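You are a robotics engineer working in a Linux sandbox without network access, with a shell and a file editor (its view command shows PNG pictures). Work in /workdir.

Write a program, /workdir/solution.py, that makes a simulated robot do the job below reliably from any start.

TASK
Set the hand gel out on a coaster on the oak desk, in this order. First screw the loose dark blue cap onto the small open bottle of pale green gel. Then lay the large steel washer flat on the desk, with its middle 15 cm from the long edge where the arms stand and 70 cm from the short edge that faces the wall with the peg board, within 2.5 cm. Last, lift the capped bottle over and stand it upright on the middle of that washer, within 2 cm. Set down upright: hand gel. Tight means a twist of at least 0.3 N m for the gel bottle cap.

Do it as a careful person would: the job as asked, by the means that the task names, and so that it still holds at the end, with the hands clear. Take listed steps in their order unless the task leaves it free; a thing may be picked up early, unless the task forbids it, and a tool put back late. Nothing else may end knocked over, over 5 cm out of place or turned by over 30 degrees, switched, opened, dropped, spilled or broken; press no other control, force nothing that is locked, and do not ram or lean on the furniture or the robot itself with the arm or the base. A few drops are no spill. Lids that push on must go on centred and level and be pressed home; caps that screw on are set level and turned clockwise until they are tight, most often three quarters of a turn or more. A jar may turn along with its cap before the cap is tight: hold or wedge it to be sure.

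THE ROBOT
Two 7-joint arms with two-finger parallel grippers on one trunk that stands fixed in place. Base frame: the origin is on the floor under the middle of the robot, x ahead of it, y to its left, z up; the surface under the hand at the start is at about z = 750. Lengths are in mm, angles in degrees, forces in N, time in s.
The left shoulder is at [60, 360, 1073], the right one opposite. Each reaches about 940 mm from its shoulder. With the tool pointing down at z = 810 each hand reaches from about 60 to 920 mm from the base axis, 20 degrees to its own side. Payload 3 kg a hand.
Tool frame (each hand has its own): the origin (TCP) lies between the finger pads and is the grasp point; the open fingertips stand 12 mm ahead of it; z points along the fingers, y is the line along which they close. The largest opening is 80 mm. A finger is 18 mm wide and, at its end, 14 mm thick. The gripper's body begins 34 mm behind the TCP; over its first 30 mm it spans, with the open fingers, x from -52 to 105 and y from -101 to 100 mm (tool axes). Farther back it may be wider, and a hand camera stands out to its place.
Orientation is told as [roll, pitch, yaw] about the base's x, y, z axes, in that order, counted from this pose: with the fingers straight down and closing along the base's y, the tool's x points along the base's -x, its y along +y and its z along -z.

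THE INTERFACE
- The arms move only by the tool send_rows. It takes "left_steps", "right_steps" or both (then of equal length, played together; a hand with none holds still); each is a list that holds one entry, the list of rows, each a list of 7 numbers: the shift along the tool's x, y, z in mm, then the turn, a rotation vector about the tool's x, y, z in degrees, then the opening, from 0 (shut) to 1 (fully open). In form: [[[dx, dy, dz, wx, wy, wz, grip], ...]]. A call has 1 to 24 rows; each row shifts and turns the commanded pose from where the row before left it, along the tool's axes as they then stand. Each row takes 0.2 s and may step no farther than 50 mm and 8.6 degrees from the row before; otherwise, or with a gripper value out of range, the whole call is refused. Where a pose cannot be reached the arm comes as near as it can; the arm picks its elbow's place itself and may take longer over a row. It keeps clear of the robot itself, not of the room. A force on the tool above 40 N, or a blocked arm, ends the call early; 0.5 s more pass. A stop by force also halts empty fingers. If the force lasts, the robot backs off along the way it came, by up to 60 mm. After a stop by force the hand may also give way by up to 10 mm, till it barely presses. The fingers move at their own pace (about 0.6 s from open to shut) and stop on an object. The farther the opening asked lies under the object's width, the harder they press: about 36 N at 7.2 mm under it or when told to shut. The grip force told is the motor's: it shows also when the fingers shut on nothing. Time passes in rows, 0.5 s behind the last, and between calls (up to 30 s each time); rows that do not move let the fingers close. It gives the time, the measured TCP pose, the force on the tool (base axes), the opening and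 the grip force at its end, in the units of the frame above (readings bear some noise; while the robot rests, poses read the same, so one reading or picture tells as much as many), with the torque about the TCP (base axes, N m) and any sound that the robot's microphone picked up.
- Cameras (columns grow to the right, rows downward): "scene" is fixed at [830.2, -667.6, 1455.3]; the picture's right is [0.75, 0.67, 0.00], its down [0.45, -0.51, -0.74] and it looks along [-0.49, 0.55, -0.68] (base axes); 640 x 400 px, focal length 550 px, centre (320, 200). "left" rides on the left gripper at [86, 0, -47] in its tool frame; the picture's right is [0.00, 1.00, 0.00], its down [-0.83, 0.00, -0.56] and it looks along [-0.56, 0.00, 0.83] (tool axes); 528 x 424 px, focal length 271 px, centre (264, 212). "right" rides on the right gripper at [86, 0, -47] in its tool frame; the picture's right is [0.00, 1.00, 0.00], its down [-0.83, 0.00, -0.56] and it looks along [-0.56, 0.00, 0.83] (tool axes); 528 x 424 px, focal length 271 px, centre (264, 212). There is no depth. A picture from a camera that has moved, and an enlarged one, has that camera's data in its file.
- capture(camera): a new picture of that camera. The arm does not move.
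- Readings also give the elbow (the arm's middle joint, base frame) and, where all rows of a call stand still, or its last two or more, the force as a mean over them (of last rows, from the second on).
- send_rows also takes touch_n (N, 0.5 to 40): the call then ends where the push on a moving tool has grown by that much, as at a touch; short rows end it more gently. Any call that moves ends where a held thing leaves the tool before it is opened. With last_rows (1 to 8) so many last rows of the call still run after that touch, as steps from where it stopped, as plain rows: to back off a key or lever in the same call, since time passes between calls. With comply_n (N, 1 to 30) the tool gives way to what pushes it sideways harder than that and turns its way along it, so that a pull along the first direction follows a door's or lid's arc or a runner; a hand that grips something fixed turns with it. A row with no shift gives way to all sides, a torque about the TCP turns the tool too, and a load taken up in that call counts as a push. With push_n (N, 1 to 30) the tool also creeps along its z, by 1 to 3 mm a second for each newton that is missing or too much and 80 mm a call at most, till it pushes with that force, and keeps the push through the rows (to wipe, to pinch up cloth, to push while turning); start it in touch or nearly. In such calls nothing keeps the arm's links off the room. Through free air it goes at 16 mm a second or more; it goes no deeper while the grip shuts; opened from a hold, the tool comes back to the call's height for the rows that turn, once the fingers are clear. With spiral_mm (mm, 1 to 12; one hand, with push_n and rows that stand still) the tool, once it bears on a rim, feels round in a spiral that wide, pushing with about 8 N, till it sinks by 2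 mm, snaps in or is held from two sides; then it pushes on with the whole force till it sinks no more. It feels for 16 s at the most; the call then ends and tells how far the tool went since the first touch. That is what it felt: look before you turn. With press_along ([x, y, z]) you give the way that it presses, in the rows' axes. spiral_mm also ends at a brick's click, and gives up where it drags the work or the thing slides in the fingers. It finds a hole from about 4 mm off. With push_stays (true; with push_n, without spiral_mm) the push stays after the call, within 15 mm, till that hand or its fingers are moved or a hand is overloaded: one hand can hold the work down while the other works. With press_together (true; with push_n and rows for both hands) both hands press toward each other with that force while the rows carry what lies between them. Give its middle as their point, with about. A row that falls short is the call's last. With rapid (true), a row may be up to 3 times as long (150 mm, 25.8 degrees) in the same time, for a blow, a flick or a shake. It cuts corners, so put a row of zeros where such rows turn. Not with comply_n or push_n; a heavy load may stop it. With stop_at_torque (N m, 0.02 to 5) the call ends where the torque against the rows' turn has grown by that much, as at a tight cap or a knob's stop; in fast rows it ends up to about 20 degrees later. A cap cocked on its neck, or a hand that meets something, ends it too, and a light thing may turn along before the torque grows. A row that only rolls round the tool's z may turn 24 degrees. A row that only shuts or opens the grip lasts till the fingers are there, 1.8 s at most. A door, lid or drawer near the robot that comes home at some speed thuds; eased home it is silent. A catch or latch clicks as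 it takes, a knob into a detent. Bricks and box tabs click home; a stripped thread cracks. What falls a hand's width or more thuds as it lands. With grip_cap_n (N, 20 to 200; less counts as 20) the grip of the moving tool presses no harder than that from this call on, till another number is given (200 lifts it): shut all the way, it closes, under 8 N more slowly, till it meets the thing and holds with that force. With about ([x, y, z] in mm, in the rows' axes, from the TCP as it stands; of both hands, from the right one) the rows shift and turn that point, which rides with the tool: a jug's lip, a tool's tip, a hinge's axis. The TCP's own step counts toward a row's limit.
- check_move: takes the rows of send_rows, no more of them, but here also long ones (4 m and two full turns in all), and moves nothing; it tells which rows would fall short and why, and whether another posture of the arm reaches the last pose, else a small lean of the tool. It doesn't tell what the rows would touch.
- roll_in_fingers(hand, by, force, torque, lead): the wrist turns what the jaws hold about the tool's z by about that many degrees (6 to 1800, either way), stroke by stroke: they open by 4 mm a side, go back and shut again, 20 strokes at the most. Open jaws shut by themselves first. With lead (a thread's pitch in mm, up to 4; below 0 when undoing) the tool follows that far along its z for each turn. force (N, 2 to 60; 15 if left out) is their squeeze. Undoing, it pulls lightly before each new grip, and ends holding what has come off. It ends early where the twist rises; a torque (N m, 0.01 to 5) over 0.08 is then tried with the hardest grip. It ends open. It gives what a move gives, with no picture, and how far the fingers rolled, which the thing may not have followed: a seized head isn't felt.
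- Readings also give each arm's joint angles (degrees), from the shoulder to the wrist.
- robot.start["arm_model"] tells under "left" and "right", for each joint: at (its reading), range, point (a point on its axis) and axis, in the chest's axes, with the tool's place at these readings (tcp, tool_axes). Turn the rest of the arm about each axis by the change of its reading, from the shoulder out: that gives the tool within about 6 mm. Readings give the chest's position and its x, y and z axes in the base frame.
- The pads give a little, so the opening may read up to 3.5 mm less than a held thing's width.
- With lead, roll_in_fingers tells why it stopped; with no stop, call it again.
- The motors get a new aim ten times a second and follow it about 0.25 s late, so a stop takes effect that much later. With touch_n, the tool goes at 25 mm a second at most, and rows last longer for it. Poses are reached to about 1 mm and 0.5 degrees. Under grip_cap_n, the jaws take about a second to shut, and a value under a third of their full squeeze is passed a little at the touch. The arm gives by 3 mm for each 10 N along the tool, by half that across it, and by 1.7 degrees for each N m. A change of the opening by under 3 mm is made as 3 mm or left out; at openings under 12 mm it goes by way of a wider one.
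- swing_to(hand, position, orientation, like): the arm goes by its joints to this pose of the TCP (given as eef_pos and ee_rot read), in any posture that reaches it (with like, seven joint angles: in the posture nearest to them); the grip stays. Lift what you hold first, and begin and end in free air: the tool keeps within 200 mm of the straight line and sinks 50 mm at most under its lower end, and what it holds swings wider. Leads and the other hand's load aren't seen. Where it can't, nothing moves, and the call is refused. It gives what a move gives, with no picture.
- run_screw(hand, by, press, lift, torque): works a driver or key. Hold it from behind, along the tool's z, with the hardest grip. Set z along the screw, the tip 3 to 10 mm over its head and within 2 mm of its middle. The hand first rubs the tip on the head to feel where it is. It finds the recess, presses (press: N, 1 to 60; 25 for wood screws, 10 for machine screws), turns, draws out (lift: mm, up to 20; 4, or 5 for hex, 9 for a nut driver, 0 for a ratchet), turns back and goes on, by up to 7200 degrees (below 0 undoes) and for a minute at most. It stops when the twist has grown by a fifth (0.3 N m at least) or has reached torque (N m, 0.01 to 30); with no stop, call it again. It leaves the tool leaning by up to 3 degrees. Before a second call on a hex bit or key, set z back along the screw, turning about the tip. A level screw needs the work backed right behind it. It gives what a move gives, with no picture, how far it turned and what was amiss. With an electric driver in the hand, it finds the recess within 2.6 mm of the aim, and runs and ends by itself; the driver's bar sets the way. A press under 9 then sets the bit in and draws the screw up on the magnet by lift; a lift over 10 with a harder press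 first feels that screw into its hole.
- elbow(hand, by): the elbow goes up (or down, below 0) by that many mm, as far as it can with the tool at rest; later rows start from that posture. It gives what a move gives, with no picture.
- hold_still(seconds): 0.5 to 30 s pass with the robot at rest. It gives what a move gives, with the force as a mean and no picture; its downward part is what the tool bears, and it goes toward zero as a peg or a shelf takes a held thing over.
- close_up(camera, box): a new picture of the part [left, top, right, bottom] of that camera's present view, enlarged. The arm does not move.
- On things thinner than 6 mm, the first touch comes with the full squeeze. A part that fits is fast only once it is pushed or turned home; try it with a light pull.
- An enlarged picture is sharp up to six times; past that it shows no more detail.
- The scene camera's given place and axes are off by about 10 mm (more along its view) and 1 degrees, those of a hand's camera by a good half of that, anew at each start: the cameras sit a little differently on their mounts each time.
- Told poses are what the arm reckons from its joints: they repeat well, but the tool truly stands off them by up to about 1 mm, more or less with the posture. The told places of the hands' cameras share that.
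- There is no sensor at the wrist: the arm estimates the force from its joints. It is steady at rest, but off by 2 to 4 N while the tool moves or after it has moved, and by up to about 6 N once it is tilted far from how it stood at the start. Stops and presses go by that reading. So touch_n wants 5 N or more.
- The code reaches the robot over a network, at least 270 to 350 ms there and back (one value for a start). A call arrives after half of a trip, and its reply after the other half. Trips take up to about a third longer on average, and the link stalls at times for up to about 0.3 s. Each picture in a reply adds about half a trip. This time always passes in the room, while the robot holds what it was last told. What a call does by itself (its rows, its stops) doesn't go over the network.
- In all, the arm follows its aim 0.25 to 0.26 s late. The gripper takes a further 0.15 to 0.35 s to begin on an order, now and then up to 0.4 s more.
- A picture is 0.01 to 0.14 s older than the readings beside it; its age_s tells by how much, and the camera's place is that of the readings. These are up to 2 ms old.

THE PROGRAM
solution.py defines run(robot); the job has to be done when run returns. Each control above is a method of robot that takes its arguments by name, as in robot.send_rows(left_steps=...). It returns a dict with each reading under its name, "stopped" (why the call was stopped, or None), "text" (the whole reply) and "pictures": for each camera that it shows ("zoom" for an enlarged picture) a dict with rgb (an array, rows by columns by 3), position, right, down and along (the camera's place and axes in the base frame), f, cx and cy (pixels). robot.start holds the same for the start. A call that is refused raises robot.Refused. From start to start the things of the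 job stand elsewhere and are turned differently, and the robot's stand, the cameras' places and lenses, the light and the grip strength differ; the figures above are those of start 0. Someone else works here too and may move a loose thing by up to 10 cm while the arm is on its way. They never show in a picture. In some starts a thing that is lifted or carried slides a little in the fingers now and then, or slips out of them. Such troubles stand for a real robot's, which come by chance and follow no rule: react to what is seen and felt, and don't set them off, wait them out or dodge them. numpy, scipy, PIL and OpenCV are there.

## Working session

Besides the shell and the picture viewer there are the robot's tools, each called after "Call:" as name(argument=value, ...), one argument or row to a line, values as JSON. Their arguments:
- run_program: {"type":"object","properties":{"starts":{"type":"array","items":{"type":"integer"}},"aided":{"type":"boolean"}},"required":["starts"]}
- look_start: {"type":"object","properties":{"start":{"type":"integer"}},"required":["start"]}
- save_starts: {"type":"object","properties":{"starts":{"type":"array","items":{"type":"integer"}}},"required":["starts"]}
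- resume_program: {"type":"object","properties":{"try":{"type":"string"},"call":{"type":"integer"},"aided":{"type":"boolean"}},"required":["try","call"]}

Start 0 reads:
time_s: 0.0
left_eef_pos: [483.0, 45.4, 1017.5]
left_ee_rot: [0.0, 0.0, 0.0]
left_wrist_force: [0.0, 0.0, 0.0]
left_moment: [0.0, 0.0, 0.0]
left_grip_width: 80.0
left_grasp_force: 0.0
left_joint angles: [32.2, 0.0, 4.4, 126.9, 0.0, 53.1, 36.6]
left_elbow: [125.9, 310.9, 1389.1]
right_eef_pos: [518.9, -401.0, 1059.3]
right_ee_rot: [0.0, -0.1, -0.1]
right_wrist_force: [0.0, 0.0, 0.0]
right_moment: [0.0, 0.0, 0.0]
right_grip_width: 80.0
right_grasp_force: 0.1
right_joint angles: [-5.1, -14.1, 0.0, 136.1, 0.0, 57.9, -5.0]
right_elbow: [63.0, -360.0, 1400.0]
chest position: [-0.1, 0.1, 1073.1]
chest axes: [[1.0, 0.0, 0.0], [0.0, 1.0, 0.0], [0.0, 0.0, 1.0]]
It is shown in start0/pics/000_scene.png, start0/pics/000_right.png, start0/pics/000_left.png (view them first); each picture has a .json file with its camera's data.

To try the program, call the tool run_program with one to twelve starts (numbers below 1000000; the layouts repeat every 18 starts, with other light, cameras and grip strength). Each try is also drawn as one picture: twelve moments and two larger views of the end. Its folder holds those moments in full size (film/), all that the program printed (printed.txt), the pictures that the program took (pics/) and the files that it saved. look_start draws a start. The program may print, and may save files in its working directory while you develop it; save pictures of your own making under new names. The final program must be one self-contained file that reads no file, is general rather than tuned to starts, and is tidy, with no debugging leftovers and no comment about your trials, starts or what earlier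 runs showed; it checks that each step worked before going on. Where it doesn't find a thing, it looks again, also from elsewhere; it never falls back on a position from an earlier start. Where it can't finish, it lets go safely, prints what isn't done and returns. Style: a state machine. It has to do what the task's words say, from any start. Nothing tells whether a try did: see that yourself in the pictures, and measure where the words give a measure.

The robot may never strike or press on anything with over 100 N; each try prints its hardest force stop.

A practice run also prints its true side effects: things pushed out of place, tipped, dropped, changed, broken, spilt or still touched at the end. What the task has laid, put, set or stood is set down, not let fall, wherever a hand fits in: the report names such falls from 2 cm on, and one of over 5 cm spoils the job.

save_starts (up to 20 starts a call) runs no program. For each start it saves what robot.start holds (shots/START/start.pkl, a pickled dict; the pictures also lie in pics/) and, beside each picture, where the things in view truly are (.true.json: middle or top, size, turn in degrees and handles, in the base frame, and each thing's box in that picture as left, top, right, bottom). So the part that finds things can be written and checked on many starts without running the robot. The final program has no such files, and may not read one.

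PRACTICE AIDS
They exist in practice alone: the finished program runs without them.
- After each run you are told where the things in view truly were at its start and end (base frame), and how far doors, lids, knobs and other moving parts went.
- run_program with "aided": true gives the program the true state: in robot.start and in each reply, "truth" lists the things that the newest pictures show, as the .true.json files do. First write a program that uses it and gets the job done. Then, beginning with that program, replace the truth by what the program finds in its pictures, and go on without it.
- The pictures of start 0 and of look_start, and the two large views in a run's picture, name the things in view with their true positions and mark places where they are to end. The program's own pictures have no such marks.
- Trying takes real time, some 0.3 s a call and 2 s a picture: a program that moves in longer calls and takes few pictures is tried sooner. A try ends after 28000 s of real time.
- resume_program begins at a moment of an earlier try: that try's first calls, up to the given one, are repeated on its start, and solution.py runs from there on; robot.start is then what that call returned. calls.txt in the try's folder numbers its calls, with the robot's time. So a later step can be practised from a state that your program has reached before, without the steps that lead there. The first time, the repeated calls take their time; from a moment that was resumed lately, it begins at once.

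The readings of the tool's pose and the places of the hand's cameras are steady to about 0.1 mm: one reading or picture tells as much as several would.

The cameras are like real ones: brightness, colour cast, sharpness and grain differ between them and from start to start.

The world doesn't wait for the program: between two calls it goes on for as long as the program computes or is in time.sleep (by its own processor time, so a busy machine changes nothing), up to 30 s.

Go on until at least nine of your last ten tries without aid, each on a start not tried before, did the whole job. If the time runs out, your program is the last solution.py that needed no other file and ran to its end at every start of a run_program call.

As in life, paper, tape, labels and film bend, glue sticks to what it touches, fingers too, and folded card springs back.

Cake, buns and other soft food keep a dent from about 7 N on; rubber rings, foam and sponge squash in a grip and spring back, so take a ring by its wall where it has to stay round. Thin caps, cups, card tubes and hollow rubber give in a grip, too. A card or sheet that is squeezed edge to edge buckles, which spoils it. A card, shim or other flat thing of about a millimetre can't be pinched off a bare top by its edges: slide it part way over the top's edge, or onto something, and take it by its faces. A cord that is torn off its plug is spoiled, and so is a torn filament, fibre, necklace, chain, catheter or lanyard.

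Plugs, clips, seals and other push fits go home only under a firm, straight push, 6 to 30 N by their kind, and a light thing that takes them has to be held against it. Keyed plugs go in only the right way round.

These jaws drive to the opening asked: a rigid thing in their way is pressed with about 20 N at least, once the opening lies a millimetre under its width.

```bash
cd /workdir; ls -laR . | head -50; cat start0/pics/*.json; nproc; free -g; python3 -V; pip list 2>/dev/null
```

```text
.:
total 16
drwxr-xr-x  4 agent agent 4096 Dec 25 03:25 .
drwxr-xr-x 22 root  root  4096 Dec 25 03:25 ..
drwxr-xr-x  2 agent agent 4096 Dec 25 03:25 pics
drwxr-xr-x  3 agent agent 4096 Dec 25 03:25 start0

./pics:
total 8
drwxr-xr-x 2 agent agent 4096 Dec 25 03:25 .
drwxr-xr-x 4 agent agent 4096 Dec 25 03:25 ..

./start0:
total 12
drwxr-xr-x 3 agent agent 4096 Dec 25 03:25 .
drwxr-xr-x 4 agent agent 4096 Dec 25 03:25 ..
drwxr-xr-x 2 agent agent 4096 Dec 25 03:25 pics

./start0/pics:
total 976
drwxr-xr-x 2 agent agent   4096 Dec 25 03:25 .
drwxr-xr-x 3 agent agent   4096 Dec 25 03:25 ..
-rw-r--r-- 1 agent agent    192 Jan  1  1970 000_left.json
-rw-r--r-- 1 agent agent 268995 Jan  1  1970 000_left.png
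-rw-r--r-- 1 agent agent    191 Jan  1  1970 000_right.json
-rw-r--r-- 1 agent agent 322508 Jan  1  1970 000_right.png
-rw-r--r-- 1 agent agent    195 Jan  1  1970 000_scene.json
-rw-r--r-- 1 agent agent 381122 Jan  1  1970 000_scene.png
{"position": [397.2, 45.6, 1064.0], "right": [-0.0008, 1.0, 0.0005], "down": [0.8267, 0.0005, 0.5627], "along": [0.5627, 0.0009, -0.8267], "f": 271.2, "cx": 264.0, "cy": 212.0, "age_s": 0.038}{"position": [433.1, -400.9, 1106.5], "right": [0.0002, 1.0, 0.0001], "down": [0.8264, -0.0002, 0.5631], "along": [0.5631, 0.0, -0.8264], "f": 271.2, "cx": 264.0, "cy": 212.0, "age_s": 0.054}{"position": [830.2, -667.6, 1455.3], "right": [0.7464, 0.6655, 0.0], "down": [0.4511, -0.506, -0.7352], "along": [-0.4892, 0.5487, -0.6779], "f": 549.5, "cx": 320.0, "cy": 200.0, "age_s": 0.041}2
               total        used        free      shared  buff/cache   available
Mem:               3           0           3           0           0           3
Swap:              0           0           0
Python 3.13.15
```

View /workdir/start0/pics/000_scene.png

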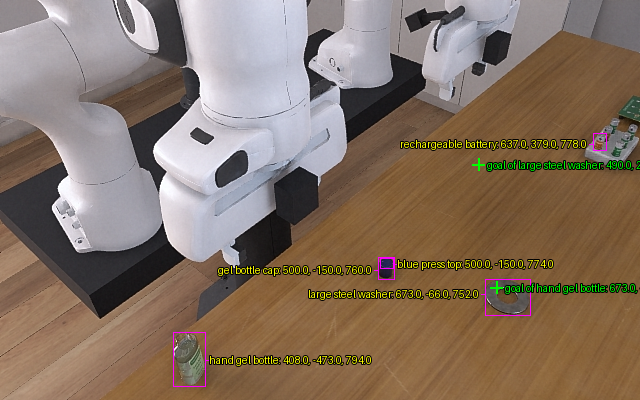

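View /workdir/start0/pics/000_right.png

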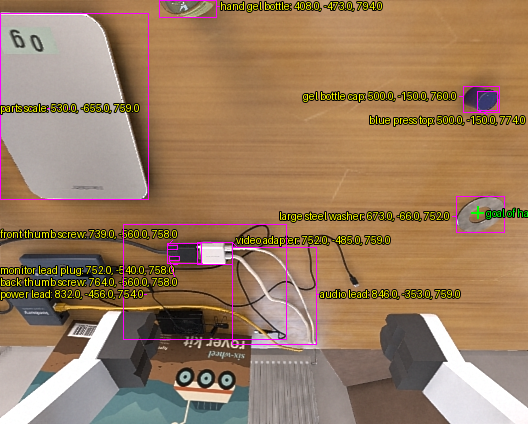

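View /workdir/start0/pics/000_left.png

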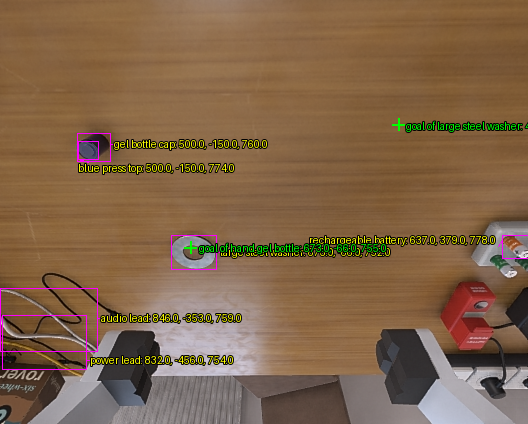

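Call:
save_starts(
  starts=[0,1,2,3,4,5,6,7,8,9,10,11,12,13,14,15,16,17],
)

```text
shots/0: start.pkl, pics/000_scene.true.json, pics/000_right.true.json, pics/000_left.true.json
shots/1: start.pkl, pics/000_scene.true.json, pics/000_right.true.json, pics/000_left.true.json
shots/2: start.pkl, pics/000_scene.true.json, pics/000_right.true.json, pics/000_left.true.json
shots/3: start.pkl, pics/000_scene.true.json, pics/000_right.true.json, pics/000_left.true.json
shots/4: start.pkl, pics/000_scene.true.json, pics/000_right.true.json, pics/000_left.true.json
shots/5: start.pkl, pics/000_scene.true.json, pics/000_right.true.json, pics/000_left.true.json
shots/6: start.pkl, pics/000_scene.true.json, pics/000_right.true.json, pics/000_left.true.json
shots/7: start.pkl, pics/000_scene.true.json, pics/000_right.true.json, pics/000_left.true.json
shots/8: start.pkl, pics/000_scene.true.json, pics/000_right.true.json, pics/000_left.true.json
shots/9: start.pkl, pics/000_scene.true.json, pics/000_right.true.json, pics/000_left.true.json
shots/10: start.pkl, pics/000_scene.true.json, pics/000_right.true.json, pics/000_left.true.json
shots/11: start.pkl, pics/000_scene.true.json, pics/000_right.true.json, pics/000_left.true.json
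shots/12: start.pkl, pics/000_scene.true.json, pics/000_right.true.json, pics/000_left.true.json
shots/13: start.pkl, pics/000_scene.true.json, pics/000_right.true.json, pics/000_left.true.json
shots/14: start.pkl, pics/000_scene.true.json, pics/000_right.true.json, pics/000_left.true.json
shots/15: start.pkl, pics/000_scene.true.json, pics/000_right.true.json, pics/000_left.true.json
shots/16: start.pkl, pics/000_scene.true.json, pics/000_right.true.json, pics/000_left.true.json
shots/17: start.pkl, pics/000_scene.true.json, pics/000_right.true.json, pics/000_left.true.json
```

Call:
look_start(
  start=1,
)

```text
time_s: 0.0
left_eef_pos: [563.3, 259.5, 1103.4]
left_ee_rot: [0.0, 0.0, 0.0]
left_wrist_force: [0.0, 0.0, 0.0]
left_moment: [0.0, 0.0, 0.0]
left_grip_width: 80.0
left_grasp_force: 0.1
left_joint angles: [5.5, -7.3, 5.5, 122.1, 0.8, 65.1, 10.7]
left_elbow: [100.0, 348.0, 1397.0]
right_eef_pos: [576.6, -195.1, 1026.6]
right_ee_rot: [0.0, 0.0, -0.1]
right_wrist_force: [0.0, 0.0, 0.0]
right_moment: [0.0, 0.0, 0.0]
right_grip_width: 80.0
right_grasp_force: 0.0
right_joint angles: [13.1, 1.8, 4.7, 123.2, -0.2, 55.0, 17.9]
right_elbow: [148.0, -333.0, 1386.1]
chest position: [-0.0, 0.2, 1073.2]
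chest axes: [[1.0, -0.0002, 0.0], [0.0002, 1.0, 0.0], [0.0, 0.0, 1.0]]
pictures: runs/002_start1/pics/000_scene.png, runs/002_start1/pics/000_right.png, runs/002_start1/pics/000_left.png
```

```bash
cd /workdir; ls -R shots/0 runs; for c in scene left right; do echo; echo $c; cat shots/0/pics/000_$c.true.json; done; python3 -c "
import pickle,pprint
d=pickle.load(open('shots/0/start.pkl','rb'))
for k,v in d.items():
    if k=='pictures':
        for c,p in v.items(): print(c,{a:(b if a!='rgb' else b.shape) for a,b in p.items()})
    else: print(k); pprint.pprint(v,width=200)
"; python3 -c "import cv2,scipy,numpy,PIL;print(cv2.__version__,scipy.__version__,numpy.__version__,PIL.__version__)"
```

```text
runs:
002_start1

runs/002_start1:
pics

runs/002_start1/pics:
000_left.json
000_left.png
000_right.json
000_right.png
000_scene.json
000_scene.png

shots/0:
pics
start.pkl

shots/0/pics:
000_left.json
000_left.png
000_left.true.json
000_right.json
000_right.png
000_right.true.json
000_scene.json
000_scene.png
000_scene.true.json

scene
{"time_s": 0.0, "things": [{"name": "hand gel bottle", "centre": [408.0, -473.0, 794.0], "size": [38.0, 25.0, 89.0], "yaw": 112.0, "tilt": 0, "foot_top_z": [750.0, 839.0], "box": [173, 332, 205, 386]}, {"name": "large steel washer", "centre": [673.0, -66.0, 752.0], "size": [67.0, 67.0, 4.0], "yaw": -126.0, "tilt": 0, "foot_top_z": [750.0, 754.0], "box": [485, 279, 530, 315]}, {"name": "oak desk top", "top": [475.0, 150.0, 750.0], "size": [1400.0, 230.0], "yaw": -90.0}, {"name": "blue press top", "centre": [500.0, -150.0, 774.0], "handles": [[493.0, -150.0, 776.0]], "moves": "turns", "axis": [0.0, -1.0, 0.0], "pivot": [500.0, -150.0, 773.0], "now": 0.0, "shut_open": [0.0, 20.0], "box": [380, 258, 393, 268]}, {"name": "gel bottle cap", "centre":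 [500.0, -150.0, 760.0], "size": [23.0, 23.0, 20.0], "yaw": -90.0, "tilt": 0, "foot_top_z": [750.0, 769.0], "box": [378, 257, 394, 279]}, {"name": "video adapter", "centre": [752.0, -485.0, 759.0], "size": [40.0, 16.0, 62.0], "yaw": 0.0, "tilt": 90, "foot_top_z": [750.0, 767.0]}, {"name": "parts scale", "centre": [530.0, -655.0, 759.0], "size": [170.0, 220.0, 18.0], "yaw": -90.0, "tilt": 0, "foot_top_z": [750.0, 768.0]}, {"name": "monitor lead plug", "centre": [752.0, -540.0, 758.0], "size": [34.0, 16.0, 57.0], "yaw": 0.0, "tilt": 90, "foot_top_z": [750.0, 766.0]}, {"name": "front thumb screw", "centre": [739.0, -560.0, 758.0], "handles": [[739.0, -562.0, 758.0]], "moves": "turns", "axis": [0.0, -1.0, -0.01], "pivot": [739.0, -561.0, 758.0], "now": 0.0, "shut_open": [0.0, 720.0]}, {"name": "back thumb screw", "centre": [764.0, -560.0, 758.0], "handles": [[764.0, -562.0, 758.0]], "moves": "turns", "axis": [0.0, -1.0, -0.01], "pivot": [764.0, -561.0, 758.0], "now": 0.0, "shut_open": [0.0, 720.0]}, {"name": "rechargeable battery", "centre": [637.0, 379.0, 778.0], "size": [14.0, 14.0, 50.0], "yaw": 95.0, "tilt": 0, "foot_top_z": [753.0, 803.0], "box": [593, 133, 606, 150]}, {"name": "power lead", "centre": [832.0, -456.0, 754.0], "corners": [[1017.0, -370.0, 752.0], [1004.0, -357.0, 758.0], [697.0, -402.0, 752.0], [795.0, -659.0, 758.0]], "top_z": 764.0}, {"name": "audio lead", "centre": [846.0, -353.0, 759.0], "corners": [[993.0, -294.0, 778.0], [993.0, -294.0, 778.0], [743.0, -418.0, 758.0], [741.0, -460.0, 758.0]], "top_z": 781.0}]}
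left
{"time_s": 0.0, "things": [{"name": "hand gel bottle", "centre": [408.0, -473.0, 794.0], "size": [38.0, 25.0, 89.0], "yaw": 112.0, "tilt": 0, "foot_top_z": [750.0, 839.0]}, {"name": "large steel washer", "centre": [673.0, -66.0, 752.0], "size": [67.0, 67.0, 4.0], "yaw": -126.0, "tilt": 0, "foot_top_z": [750.0, 754.0], "box": [171, 235, 216, 269]}, {"name": "oak desk top", "top": [475.0, 150.0, 750.0], "size": [1400.0, 230.0], "yaw": -90.0}, {"name": "blue press top", "centre": [500.0, -150.0, 774.0], "handles": [[493.0, -150.0, 776.0]], "moves": "turns", "axis": [0.0, -1.0, 0.0], "pivot": [500.0, -150.0, 773.0], "now": 0.0, "shut_open": [0.0, 20.0], "box": [78, 141, 98, 159]}, {"name": "gel bottle cap", "centre": [500.0, -150.0, 760.0], "size": [23.0, 23.0, 20.0], "yaw": -90.0, "tilt": 0, "foot_top_z": [750.0, 769.0], "box": [77, 133, 110, 161]}, {"name": "video adapter", "centre": [752.0, -485.0, 759.0], "size": [40.0, 16.0, 62.0], "yaw": 0.0, "tilt": 90, "foot_top_z": [750.0, 767.0]}, {"name": "parts scale", "centre": [530.0, -655.0, 759.0], "size": [170.0, 220.0, 18.0], "yaw": -90.0, "tilt": 0, "foot_top_z": [750.0, 768.0]}, {"name": "monitor lead plug", "centre": [752.0, -540.0, 758.0], "size": [34.0, 16.0, 57.0], "yaw": 0.0, "tilt": 90, "foot_top_z": [750.0, 766.0]}, {"name": "front thumb screw", "centre": [739.0, -560.0, 758.0], "handles": [[739.0, -562.0, 758.0]], "moves": "turns", "axis": [0.0, -1.0, -0.01], "pivot": [739.0, -561.0, 758.0], "now": 0.0, "shut_open": [0.0, 720.0]}, {"name": "back thumb screw", "centre": [764.0, -560.0, 758.0], "handles": [[764.0, -562.0, 758.0]], "moves": "turns", "axis": [0.0, -1.0, -0.01], "pivot": [764.0, -561.0, 758.0], "now": 0.0, "shut_open": [0.0, 720.0]}, {"name": "rechargeable battery", "centre": [637.0, 379.0, 778.0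], "size": [14.0, 14.0, 50.0], "yaw": 95.0, "tilt": 0, "foot_top_z": [753.0, 803.0], "box": [502, 235, 528, 258]}, {"name": "power lead", "centre": [832.0, -456.0, 754.0], "corners": [[1017.0, -370.0, 752.0], [1004.0, -357.0, 758.0], [697.0, -402.0, 752.0], [795.0, -659.0, 758.0]], "top_z": 764.0, "box": [2, 315, 86, 369]}, {"name": "audio lead", "centre": [846.0, -353.0, 759.0], "corners": [[993.0, -294.0, 778.0], [993.0, -294.0, 778.0], [743.0, -418.0, 758.0], [741.0, -460.0, 758.0]], "top_z": 781.0, "box": [0, 288, 97, 351]}]}
right
{"time_s": 0.0, "things": [{"name": "hand gel bottle", "centre": [408.0, -473.0, 794.0], "size": [38.0, 25.0, 89.0], "yaw": 112.0, "tilt": 0, "foot_top_z": [750.0, 839.0], "box": [159, 0, 216, 17]}, {"name": "large steel washer", "centre": [673.0, -66.0, 752.0], "size": [67.0, 67.0, 4.0], "yaw": -126.0, "tilt": 0, "foot_top_z": [750.0, 754.0], "box": [456, 196, 504, 232]}, {"name": "oak desk top", "top": [475.0, 150.0, 750.0], "size": [1400.0, 230.0], "yaw": -90.0}, {"name": "blue press top", "centre": [500.0, -150.0, 774.0], "handles": [[493.0, -150.0, 776.0]], "moves": "turns", "axis": [0.0, -1.0, 0.0], "pivot": [500.0, -150.0, 773.0], "now": 0.0, "shut_open": [0.0, 20.0], "box": [477, 91, 497, 110]}, {"name": "gel bottle cap", "centre": [500.0, -150.0, 760.0], "size": [23.0, 23.0, 20.0], "yaw": -90.0, "tilt": 0, "foot_top_z": [750.0, 769.0], "box": [463, 86, 499, 112]}, {"name": "video adapter", "centre": [752.0, -485.0, 759.0], "size": [40.0, 16.0, 62.0], "yaw": 0.0, "tilt": 90, "foot_top_z": [750.0, 767.0], "box": [197, 242, 232, 264]}, {"name": "parts scale", "centre": [530.0, -655.0, 759.0], "size": [170.0, 220.0, 18.0], "yaw": -90.0, "tilt": 0, "foot_top_z": [750.0, 768.0], "box": [0, 13, 148, 199]}, {"name": "monitor lead plug", "centre":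 [752.0, -540.0, 758.0], "size": [34.0, 16.0, 57.0], "yaw": 0.0, "tilt": 90, "foot_top_z": [750.0, 766.0], "box": [167, 243, 201, 263]}, {"name": "front thumb screw", "centre": [739.0, -560.0, 758.0], "handles": [[739.0, -562.0, 758.0]], "moves": "turns", "axis": [0.0, -1.0, -0.01], "pivot": [739.0, -561.0, 758.0], "now": 0.0, "shut_open": [0.0, 720.0], "box": [167, 245, 177, 249]}, {"name": "back thumb screw", "centre": [764.0, -560.0, 758.0], "handles": [[764.0, -562.0, 758.0]], "moves": "turns", "axis": [0.0, -1.0, -0.01], "pivot": [764.0, -561.0, 758.0], "now": 0.0, "shut_open": [0.0, 720.0], "box": [169, 256, 179, 260]}, {"name": "rechargeable battery", "centre": [637.0, 379.0, 778.0], "size": [14.0, 14.0, 50.0], "yaw": 95.0, "tilt": 0, "foot_top_z": [753.0, 803.0]}, {"name": "power lead", "centre": [832.0, -456.0, 754.0], "corners": [[1017.0, -370.0, 752.0], [1004.0, -357.0, 758.0], [697.0, -402.0, 752.0], [795.0, -659.0, 758.0]], "top_z": 764.0, "box": [123, 224, 286, 339]}, {"name": "audio lead", "centre": [846.0, -353.0, 759.0], "corners": [[993.0, -294.0, 778.0], [993.0, -294.0, 778.0], [743.0, -418.0, 758.0], [741.0, -460.0, 758.0]], "top_z": 781.0, "box": [232, 247, 316, 344]}]}stopped
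None
text
('time_s: 0.0\n'
 'left_eef_pos: [483.0, 45.4, 1017.5]\n'
 'left_ee_rot: [0.0, 0.0, 0.0]\n'
 'left_wrist_force: [0.0, 0.0, 0.0]\n'
 'left_moment: [0.0, 0.0, 0.0]\n'
 'left_grip_width: 80.0\n'
 'left_grasp_force: 0.0\n'
 'left_joint angles: [32.2, 0.0, 4.4, 126.9, 0.0, 53.1, 36.6]\n'
 'left_elbow: [125.9, 310.9, 1389.1]\n'
 'right_eef_pos: [518.9, -401.0, 1059.3]\n'
 'right_ee_rot: [0.0, -0.1, -0.1]\n'
 'right_wrist_force: [0.0, 0.0, 0.0]\n'
 'right_moment: [0.0, 0.0, 0.0]\n'
 'right_grip_width: 80.0\n'
 'right_grasp_force: 0.1\n'
 'right_joint angles: [-5.1, -14.1, 0.0, 136.1, 0.0, 57.9, -5.0]\n'
 'right_elbow: [63.0, -360.0, 1400.0]\n'
 'chest position: [-0.1, 0.1, 1073.1]\n'
 'chest axes: [[1.0, 0.0, 0.0], [0.0, 1.0, 0.0], [0.0, 0.0, 1.0]]')
time_s
0.0
left_eef_pos
[483.0, 45.4, 1017.5]
left_ee_rot
[0.0, 0.0, 0.0]
left_wrist_force
[0.0, 0.0, 0.0]
left_moment
[0.0, 0.0, 0.0]
left_grip_width
80.0
left_grasp_force
0.0
left_joint angles
[32.2, 0.0, 4.4, 126.9, 0.0, 53.1, 36.6]
left_elbow
[125.9, 310.9, 1389.1]
right_eef_pos
[518.9, -401.0, 1059.3]
right_ee_rot
[0.0, -0.1, -0.1]
right_wrist_force
[0.0, 0.0, 0.0]
right_moment
[0.0, 0.0, 0.0]
right_grip_width
80.0
right_grasp_force
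0.1
right_joint angles
[-5.1, -14.1, 0.0, 136.1, 0.0, 57.9, -5.0]
right_elbow
[63.0, -360.0, 1400.0]
chest position
[-0.1, 0.1, 1073.1]
chest axes
[[1.0, 0.0, 0.0], [0.0, 1.0, 0.0], [0.0, 0.0, 1.0]]
scene {'position': array([ 830.2, -667.6, 1455.3]), 'right': array([0.7464, 0.6655, 0.    ]), 'down': array([ 0.4511, -0.506 , -0.7352]), 'along': array([-0.4892,  0.5487, -0.6779]), 'f': 549.5, 'cx': 320.0, 'cy': 200.0, 'age_s': 0.041, 'rgb': (400, 640, 3)}
right {'position': array([ 433.1, -400.9, 1106.5]), 'right': array([2.e-04, 1.e+00, 1.e-04]), 'down': array([ 8.264e-01, -2.000e-04,  5.631e-01]), 'along': array([ 0.5631,  0.    , -0.8264]), 'f': 271.2, 'cx': 264.0, 'cy': 212.0, 'age_s': 0.054, 'rgb': (424, 528, 3)}
left {'position': array([ 397.2,   45.6, 1064. ]), 'right': array([-8.e-04,  1.e+00,  5.e-04]), 'down': array([8.267e-01, 5.000e-04, 5.627e-01]), 'along': array([ 0.5627,  0.0009, -0.8267]), 'f': 271.2, 'cx': 264.0, 'cy': 212.0, 'age_s': 0.038, 'rgb': (424, 528, 3)}
arm_model
{'left': {'at': [32.21, 0.0, 4.41, 126.9, 0.0, 53.07, 36.63],
          'axis': [[0.0, 0.0, -1.0], [0.5331, 0.8461, 0.0], [-0.0001, 0.0, -1.0], [0.5966, 0.8025, 0.0], [-0.6417, 0.4771, 0.6005], [0.5966, 0.8025, 0.0], [-0.0004, 0.0003, 1.0]],
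          'point': [[60.0, 360.0, 0.0], [60.0, 360.0, 0.0], [60.0, 360.0, 316.0], [126.2, 310.8, 316.0], [412.4, 98.0, 151.4], [412.4, 98.0, 151.4], [483.1, 45.5, 44.4]],
          'range': [[-164.0, 164.0], [-99.0, 99.0], [-164.0, 164.0], [6.0, 174.0], [-164.0, 164.0], [-33.0, 179.0], [-209.0, 119.0]],
          'slides': [False, False, False, False, False, False, False],
          'tcp': [483.1, 45.5, -55.6],
          'tool_axes': [[-1.0, -0.0001, -0.0004], [-0.0001, 1.0, -0.0003], [0.0004, -0.0003, -1.0]]},
 'right': {'at': [-5.1, -14.09, 0.01, 136.08, -0.02, 57.94, -5.02],
           'axis': [[0.0, 0.0, 1.0], [0.0888, 0.996, 0.0], [-0.2425, 0.0216, 0.9699], [0.0887, 0.9961, 0.0], [0.8448, -0.0752, -0.5297], [0.0885, 0.9961, -0.0003], [0.0012, -0.0004, -1.0]],
           'point': [[60.0, -360.0, 0.0], [60.0, -360.0, 0.0], [-16.6, -353.2, 306.5], [63.1, -360.3, 326.6], [431.0, -393.0, 193.1], [431.0, -393.0, 193.1], [518.8, -400.8, 86.2]],
           'range': [[-164.0, 164.0], [-99.0, 99.0], [-164.0, 164.0], [6.0, 174.0], [-164.0, 164.0], [-33.0, 179.0], [-209.0, 119.0]],
           'slides': [False, False, False, False, False, False, False],
           'tcp': [518.9, -400.9, -13.8],
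           'tool_axes': [[-1.0, 0.001, -0.0012], [0.001, 1.0, -0.0004], [0.0012, -0.0004, -1.0]]}}
4.12.0 1.16.1 2.3.5 12.3.0
```

```bash
cd /workdir; mkdir -p tmp; cat > tmp/summ.py <<'E'
import pickle,json,numpy as np
from PIL import Image,ImageDraw
for s in range(18):
    d=pickle.load(open(f'shots/{s}/start.pkl','rb'))
    T={}
    for c in ['scene','left','right']:
        for t in json.load(open(f'shots/{s}/pics/000_{c}.true.json'))['things']:
            T.setdefault(t['name'],dict(t,seen=''))
            if 'box' in t: T[t['name']]['seen']+=c[0]
    print(s,'L',d['left_eef_pos'],'R',d['right_eef_pos'],'cam',d['pictures']['scene']['position'],d['pictures']['scene']['f'],d['pictures']['left']['f'])
    for n in ['hand gel bottle','large steel washer','gel bottle cap','oak desk top']:
        t=T.get(n)
        print('    ',n,t and (t.get('centre',t.get('top')),t['size'],t['yaw'],t['seen']))
    print('     others',[(n,T[n].get('centre')) for n in T if n not in ['hand gel bottle','large steel washer','gel bottle cap','oak desk top']])
for k in range(3):
    im=Image.new('RGB',(1920,800))
    for i in range(6):
        s=k*6+i
        d=pickle.load(open(f'shots/{s}/start.pkl','rb'))
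        a=Image.fromarray(d['pictures']['scene']['rgb']); ImageDraw.Draw(a).text((5,5),str(s),fill='red')
        im.paste(a,((i%3)*640,(i//3)*400))
    im.save(f'tmp/scenes{k}.png')
E
python3 tmp/summ.py
```

```text
0 L [483.0, 45.4, 1017.5] R [518.9, -401.0, 1059.3] cam [ 830.2 -667.6 1455.3] 549.5 271.2
     hand gel bottle ([408.0, -473.0, 794.0], [38.0, 25.0, 89.0], 112.0, 'sr')
     large steel washer ([673.0, -66.0, 752.0], [67.0, 67.0, 4.0], -126.0, 'slr')
     gel bottle cap ([500.0, -150.0, 760.0], [23.0, 23.0, 20.0], -90.0, 'slr')
     oak desk top ([475.0, 150.0, 750.0], [1400.0, 230.0], -90.0, '')
     others [('blue press top', [500.0, -150.0, 774.0]), ('video adapter', [752.0, -485.0, 759.0]), ('parts scale', [530.0, -655.0, 759.0]), ('monitor lead plug', [752.0, -540.0, 758.0]), ('front thumb screw', [739.0, -560.0, 758.0]), ('back thumb screw', [764.0, -560.0, 758.0]), ('rechargeable battery', [637.0, 379.0, 778.0]), ('power lead', [832.0, -456.0, 754.0]), ('audio lead', [846.0, -353.0, 759.0])]
1 L [563.3, 259.5, 1103.4] R [576.6, -195.1, 1026.6] cam [1026.2  424.6 1381.1] 467.3 271.2
     hand gel bottle ([599.0, -82.0, 794.0], [38.0, 25.0, 89.0], 74.0, 'slr')
     large steel washer ([768.0, 98.0, 752.0], [67.0, 67.0, 4.0], -93.0, 'slr')
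     gel bottle cap ([500.0, -100.0, 760.0], [23.0, 23.0, 20.0], -90.0, 'sr')
     oak desk top ([475.0, 200.0, 750.0], [1400.0, 230.0], -90.0, '')
     others [('blue press top', [500.0, -100.0, 774.0]), ('small usb plug', [828.0, -183.0, 753.0]), ('rechargeable battery', [637.0, 429.0, 778.0]), ('audio lead', [846.0, -303.0, 759.0]), ('video adapter', [752.0, -436.0, 759.0]), ('adapter lead', [867.0, -320.0, 769.0]), ('battery rack', [655.0, 465.0, 761.0]), ('test button', [760.0, 435.0, 786.0])]
2 L [639.1, 255.7, 1058.6] R [623.3, -244.1, 1097.4] cam [1178.9  405.9 1431.8] 382.3 271.2
     hand gel bottle ([482.0, -195.0, 794.0], [38.0, 25.0, 89.0], -33.0, 's')
     large steel washer ([848.0, 260.0, 752.0], [67.0, 67.0, 4.0], -133.0, 'slr')
     gel bottle cap ([550.0, -100.0, 760.0], [23.0, 23.0, 20.0], -90.0, 'sr')
     oak desk top ([525.0, 200.0, 750.0], [1400.0, 230.0], -90.0, '')
     others [('rechargeable battery', [687.0, 429.0, 778.0]), ('blue press top', [550.0, -100.0, 774.0]), ('test button', [810.0, 435.0, 786.0]), ('battery rack', [705.0, 465.0, 761.0]), ('battery tester lid', [861.0, 435.0, 806.0]), ('battery tester', [842.0, 435.0, 779.0]), ('video adapter', [802.0, -436.0, 759.0])]
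3 L [639.6, 225.2, 1072.7] R [465.2, -272.7, 1085.2] cam [ 413.5 -803.5 1416. ] 471.8 271.2
     hand gel bottle ([477.0, -391.0, 794.0], [38.0, 25.0, 89.0], 138.0, 'sr')
     large steel washer ([772.0, 248.0, 752.0], [67.0, 67.0, 4.0], -106.0, 'slr')
     gel bottle cap ([600.0, -200.0, 760.0], [23.0, 23.0, 20.0], -90.0, 'sr')
     oak desk top ([575.0, 100.0, 750.0], [1400.0, 230.0], -90.0, '')
     others [('rechargeable battery', [737.0, 329.0, 778.0]), ('blue press top', [600.0, -200.0, 774.0]), ('battery rack', [755.0, 365.0, 761.0]), ('test button', [860.0, 335.0, 786.0]), ('battery tester lid', [911.0, 335.0, 806.0]), ('battery tester', [892.0, 335.0, 779.0]), ('battery charger lid', [902.0, 465.0, 807.0])]
4 L [499.9, 209.4, 1016.4] R [632.0, -226.0, 1089.6] cam [ 268.7 -633.3 1385.6] 549.5 271.2
     hand gel bottle ([428.0, -106.0, 794.0], [38.0, 25.0, 89.0], 40.0, 's')
     large steel washer ([574.0, 83.0, 752.0], [67.0, 67.0, 4.0], 166.0, 'slr')
     gel bottle cap ([500.0, -100.0, 760.0], [23.0, 23.0, 20.0], -90.0, 's')
     oak desk top ([475.0, 200.0, 750.0], [1400.0, 230.0], -90.0, '')
     others [('rechargeable battery', [637.0, 429.0, 778.0]), ('blue press top', [500.0, -100.0, 774.0]), ('small usb plug', [828.0, -183.0, 753.0]), ('battery rack', [655.0, 465.0, 761.0]), ('audio lead', [846.0, -303.0, 759.0]), ('adapter lead', [867.0, -320.0, 769.0]), ('video adapter', [752.0, -436.0, 759.0]), ('test button', [760.0, 435.0, 786.0])]
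5 L [534.3, 193.8, 1062.9] R [531.4, -227.8, 1059.3] cam [ 160.4 -750.1 1399.5] 478.1 271.2
     hand gel bottle ([415.0, -399.0, 794.0], [38.0, 25.0, 89.0], -35.0, 'sr')
     large steel washer ([656.0, 194.0, 752.0], [67.0, 67.0, 4.0], 105.0, 'slr')
     gel bottle cap ([550.0, -100.0, 760.0], [23.0, 23.0, 20.0], -90.0, 'slr')
     oak desk top ([525.0, 200.0, 750.0], [1400.0, 230.0], -90.0, '')
     others [('blue press top', [550.0, -100.0, 774.0]), ('rechargeable battery', [687.0, 429.0, 778.0]), ('battery rack', [705.0, 465.0, 761.0])]
6 L [544.1, 207.6, 1115.8] R [476.9, -216.3, 1075.7] cam [  55.1  545.  1356.8] 547.5 271.2
     hand gel bottle ([456.0, -223.0, 794.0], [38.0, 25.0, 89.0], 131.0, 'sr')
     large steel washer ([707.0, 46.0, 752.0], [67.0, 67.0, 4.0], -25.0, 'slr')
     gel bottle cap ([500.0, -100.0, 760.0], [23.0, 23.0, 20.0], -90.0, 'slr')
     oak desk top ([475.0, 200.0, 750.0], [1400.0, 230.0], -90.0, '')
     others [('blue press top', [500.0, -100.0, 774.0]), ('rechargeable battery', [637.0, 429.0, 778.0])]
7 L [559.5, 247.8, 1027.1] R [517.1, -145.6, 1099.5] cam [1173.2  160.  1839.6] 549.5 271.2
     hand gel bottle ([407.0, 12.0, 794.0], [38.0, 25.0, 89.0], 90.0, 'sr')
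     large steel washer ([705.0, 21.0, 752.0], [67.0, 67.0, 4.0], -124.0, 'slr')
     gel bottle cap ([550.0, -50.0, 760.0], [23.0, 23.0, 20.0], -90.0, 'slr')
     oak desk top ([525.0, 250.0, 750.0], [1400.0, 230.0], -90.0, '')
     others [('blue press top', [550.0, -50.0, 774.0]), ('rechargeable battery', [687.0, 479.0, 778.0]), ('battery rack', [705.0, 515.0, 761.0]), ('test button', [810.0, 485.0, 786.0]), ('battery tester lid', [861.0, 485.0, 806.0]), ('battery tester', [842.0, 485.0, 779.0])]
8 L [570.7, 310.0, 1027.9] R [511.3, -279.1, 1016.4] cam [1502.6  303.6 1531.9] 549.5 271.2
     hand gel bottle ([473.0, -281.0, 794.0], [38.0, 25.0, 89.0], 159.0, 'sr')
     large steel washer ([725.0, 252.0, 752.0], [67.0, 67.0, 4.0], -157.0, 'sl')
     gel bottle cap ([550.0, -150.0, 760.0], [23.0, 23.0, 20.0], -90.0, 'sr')
     oak desk top ([525.0, 150.0, 750.0], [1400.0, 230.0], -90.0, '')
     others [('blue press top', [550.0, -150.0, 774.0]), ('rechargeable battery', [687.0, 379.0, 778.0]), ('battery rack', [705.0, 415.0, 761.0]), ('test button', [810.0, 385.0, 786.0]), ('battery tester lid', [861.0, 385.0, 806.0]), ('battery tester', [842.0, 385.0, 779.0]), ('battery charger lid', [852.0, 515.0, 807.0])]
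9 L [658.1, 163.6, 1101.0] R [560.5, -279.6, 1059.9] cam [ 184.2 -573.5 1454.2] 549.5 271.2
     hand gel bottle ([480.0, -286.0, 794.0], [38.0, 25.0, 89.0], 9.0, 'sr')
     large steel washer ([782.0, -85.0, 752.0], [67.0, 67.0, 4.0], 18.0, 'slr')
     gel bottle cap ([550.0, -100.0, 760.0], [23.0, 23.0, 20.0], -90.0, 'slr')
     oak desk top ([525.0, 200.0, 750.0], [1400.0, 230.0], -90.0, '')
     others [('blue press top', [550.0, -100.0, 774.0]), ('video adapter', [802.0, -436.0, 759.0]), ('rechargeable battery', [687.0, 429.0, 778.0]), ('monitor lead plug', [802.0, -491.0, 758.0]), ('parts scale', [580.0, -605.0, 759.0]), ('test button', [810.0, 435.0, 786.0]), ('front thumb screw', [789.0, -510.0, 758.0]), ('battery tester lid', [861.0, 435.0, 806.0]), ('small usb plug', [878.0, -183.0, 753.0])]
10 L [507.7, 176.5, 1025.6] R [524.2, -324.4, 1113.0] cam [ 268.1 -728.  1340.4] 549.5 271.2
     hand gel bottle ([447.0, -278.0, 794.0], [38.0, 25.0, 89.0], -109.0, 'sr')
     large steel washer ([788.0, -35.0, 752.0], [67.0, 67.0, 4.0], 156.0, 'slr')
     gel bottle cap ([500.0, -100.0, 760.0], [23.0, 23.0, 20.0], -90.0, 'slr')
     oak desk top ([475.0, 200.0, 750.0], [1400.0, 230.0], -90.0, '')
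     others [('blue press top', [500.0, -100.0, 774.0]), ('rechargeable battery', [637.0, 429.0, 778.0]), ('battery rack', [655.0, 465.0, 761.0]), ('test button', [760.0, 435.0, 786.0]), ('video adapter', [752.0, -435.0, 759.0]), ('parts scale', [530.0, -605.0, 759.0])]
11 L [515.9, 277.0, 1101.1] R [549.5, -175.9, 1092.5] cam [1284.2  509.7 1571.2] 549.5 271.2
     hand gel bottle ([418.0, -74.0, 794.0], [38.0, 25.0, 89.0], 129.0, 's')
     large steel washer ([681.0, 10.0, 752.0], [67.0, 67.0, 4.0], -129.0, 'slr')
     gel bottle cap ([500.0, -50.0, 760.0], [23.0, 23.0, 20.0], -90.0, 'slr')
     oak desk top ([475.0, 250.0, 750.0], [1400.0, 230.0], -90.0, '')
     others [('blue press top', [500.0, -50.0, 774.0]), ('rechargeable battery', [637.0, 479.0, 778.0]), ('battery rack', [655.0, 515.0, 761.0]), ('small usb plug', [828.0, -133.0, 753.0]), ('video adapter', [752.0, -386.0, 759.0]), ('test button', [760.0, 485.0, 786.0])]
12 L [632.5, 190.0, 1120.8] R [432.6, -341.0, 1047.7] cam [ 938.8  142.4 1549. ] 421.3 271.2
     hand gel bottle ([408.0, -395.0, 794.0], [38.0, 25.0, 89.0], -102.0, 'sr')
     large steel washer ([635.0, 33.0, 752.0], [67.0, 67.0, 4.0], 52.0, 'slr')
     gel bottle cap ([550.0, -100.0, 760.0], [23.0, 23.0, 20.0], -90.0, 'slr')
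     oak desk top ([525.0, 200.0, 750.0], [1400.0, 230.0], -90.0, '')
     others [('blue press top', [550.0, -100.0, 774.0]), ('parts scale', [580.0, -605.0, 759.0]), ('rechargeable battery', [687.0, 429.0, 778.0]), ('parts scale tare button', [494.0, -660.0, 769.0])]
13 L [524.8, 200.3, 1035.1] R [555.9, -242.9, 1047.3] cam [ 959.6  498.3 1447.1] 361.6 271.2
     hand gel bottle ([400.0, -402.0, 794.0], [38.0, 25.0, 89.0], 102.0, 's')
     large steel washer ([790.0, 215.0, 752.0], [67.0, 67.0, 4.0], -177.0, 'slr')
     gel bottle cap ([500.0, -100.0, 760.0], [23.0, 23.0, 20.0], -90.0, 'slr')
     oak desk top ([475.0, 200.0, 750.0], [1400.0, 230.0], -90.0, '')
     others [('blue press top', [500.0, -100.0, 774.0]), ('rechargeable battery', [637.0, 429.0, 778.0]), ('video adapter', [752.0, -436.0, 759.0]), ('battery rack', [655.0, 465.0, 761.0]), ('small usb plug', [828.0, -183.0, 753.0]), ('audio lead', [846.0, -303.0, 759.0]), ('test button', [760.0, 435.0, 786.0])]
14 L [514.6, 249.2, 1033.2] R [506.3, -214.2, 1044.2] cam [1020.4  254.8 1440. ] 404.8 271.2
     hand gel bottle ([430.0, -98.0, 794.0], [38.0, 25.0, 89.0], 33.0, 'sr')
     large steel washer ([706.0, 119.0, 752.0], [67.0, 67.0, 4.0], -23.0, 'slr')
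     gel bottle cap ([500.0, -100.0, 760.0], [23.0, 23.0, 20.0], -90.0, 'sr')
     oak desk top ([475.0, 200.0, 750.0], [1400.0, 230.0], -90.0, '')
     others [('blue press top', [500.0, -100.0, 774.0]), ('rechargeable battery', [637.0, 429.0, 778.0]), ('battery rack', [655.0, 465.0, 761.0]), ('test button', [760.0, 435.0, 786.0]), ('battery tester lid', [811.0, 435.0, 806.0]), ('battery tester', [792.0, 435.0, 779.0]), ('small usb plug', [828.0, -183.0, 753.0])]
15 L [626.9, 121.1, 1048.3] R [572.3, -368.9, 1097.5] cam [1195.1   93.2 1409.6] 449.7 271.2
     hand gel bottle ([563.0, -287.0, 794.0], [38.0, 25.0, 89.0], 86.0, 'sr')
     large steel washer ([820.0, -133.0, 752.0], [67.0, 67.0, 4.0], 146.0, 'slr')
     gel bottle cap ([500.0, -150.0, 760.0], [23.0, 23.0, 20.0], -90.0, 'sr')
     oak desk top ([475.0, 150.0, 750.0], [1400.0, 230.0], -90.0, '')
     others [('rechargeable battery', [637.0, 379.0, 778.0]), ('test button', [760.0, 385.0, 786.0]), ('blue press top', [500.0, -150.0, 774.0]), ('video adapter', [752.0, -486.0, 759.0]), ('battery tester lid', [811.0, 385.0, 806.0]), ('battery rack', [655.0, 415.0, 761.0]), ('battery tester', [792.0, 385.0, 779.0]), ('monitor lead plug', [752.0, -541.0, 758.0]), ('front thumb screw', [739.0, -560.0, 758.0])]
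16 L [498.3, 269.7, 1023.5] R [487.5, -169.7, 1032.5] cam [ 905.3  490.9 1805.3] 549.5 271.2
     hand gel bottle ([481.0, -36.0, 794.0], [38.0, 25.0, 89.0], 151.0, 'sr')
     large steel washer ([617.0, 87.0, 752.0], [67.0, 67.0, 4.0], 4.0, 'slr')
     gel bottle cap ([450.0, -100.0, 760.0], [23.0, 23.0, 20.0], -90.0, 'sr')
     oak desk top ([425.0, 200.0, 750.0], [1400.0, 230.0], -90.0, '')
     others [('blue press top', [450.0, -100.0, 774.0]), ('rechargeable battery', [587.0, 429.0, 778.0]), ('battery rack', [605.0, 465.0, 761.0]), ('test button', [710.0, 435.0, 786.0]), ('battery tester lid', [761.0, 435.0, 806.0]), ('battery tester', [742.0, 435.0, 779.0]), ('small usb plug', [778.0, -183.0, 753.0])]
17 L [406.7, 54.9, 1060.0] R [580.4, -330.7, 1072.6] cam [ 765.4  359.5 1486.6] 407.7 271.2
     hand gel bottle ([488.0, -429.0, 794.0], [38.0, 25.0, 89.0], 131.0, 'sr')
     large steel washer ([609.0, 86.0, 752.0], [67.0, 67.0, 4.0], 2.0, 'sl')
     gel bottle cap ([500.0, -150.0, 760.0], [23.0, 23.0, 20.0], -90.0, 'slr')
     oak desk top ([475.0, 150.0, 750.0], [1400.0, 230.0], -90.0, '')
     others [('blue press top', [500.0, -150.0, 774.0]), ('video adapter', [752.0, -486.0, 759.0]), ('audio lead', [846.0, -353.0, 759.0]), ('monitor lead plug', [752.0, -541.0, 758.0]), ('small usb plug', [828.0, -233.0, 753.0]), ('adapter lead', [867.0, -370.0, 769.0]), ('front thumb screw', [739.0, -560.0, 758.0]), ('power lead', [832.0, -456.0, 754.0]), ('back thumb screw', [764.0, -560.0, 758.0]), ('usb lead', [842.0, -466.0, 752.0])]
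```

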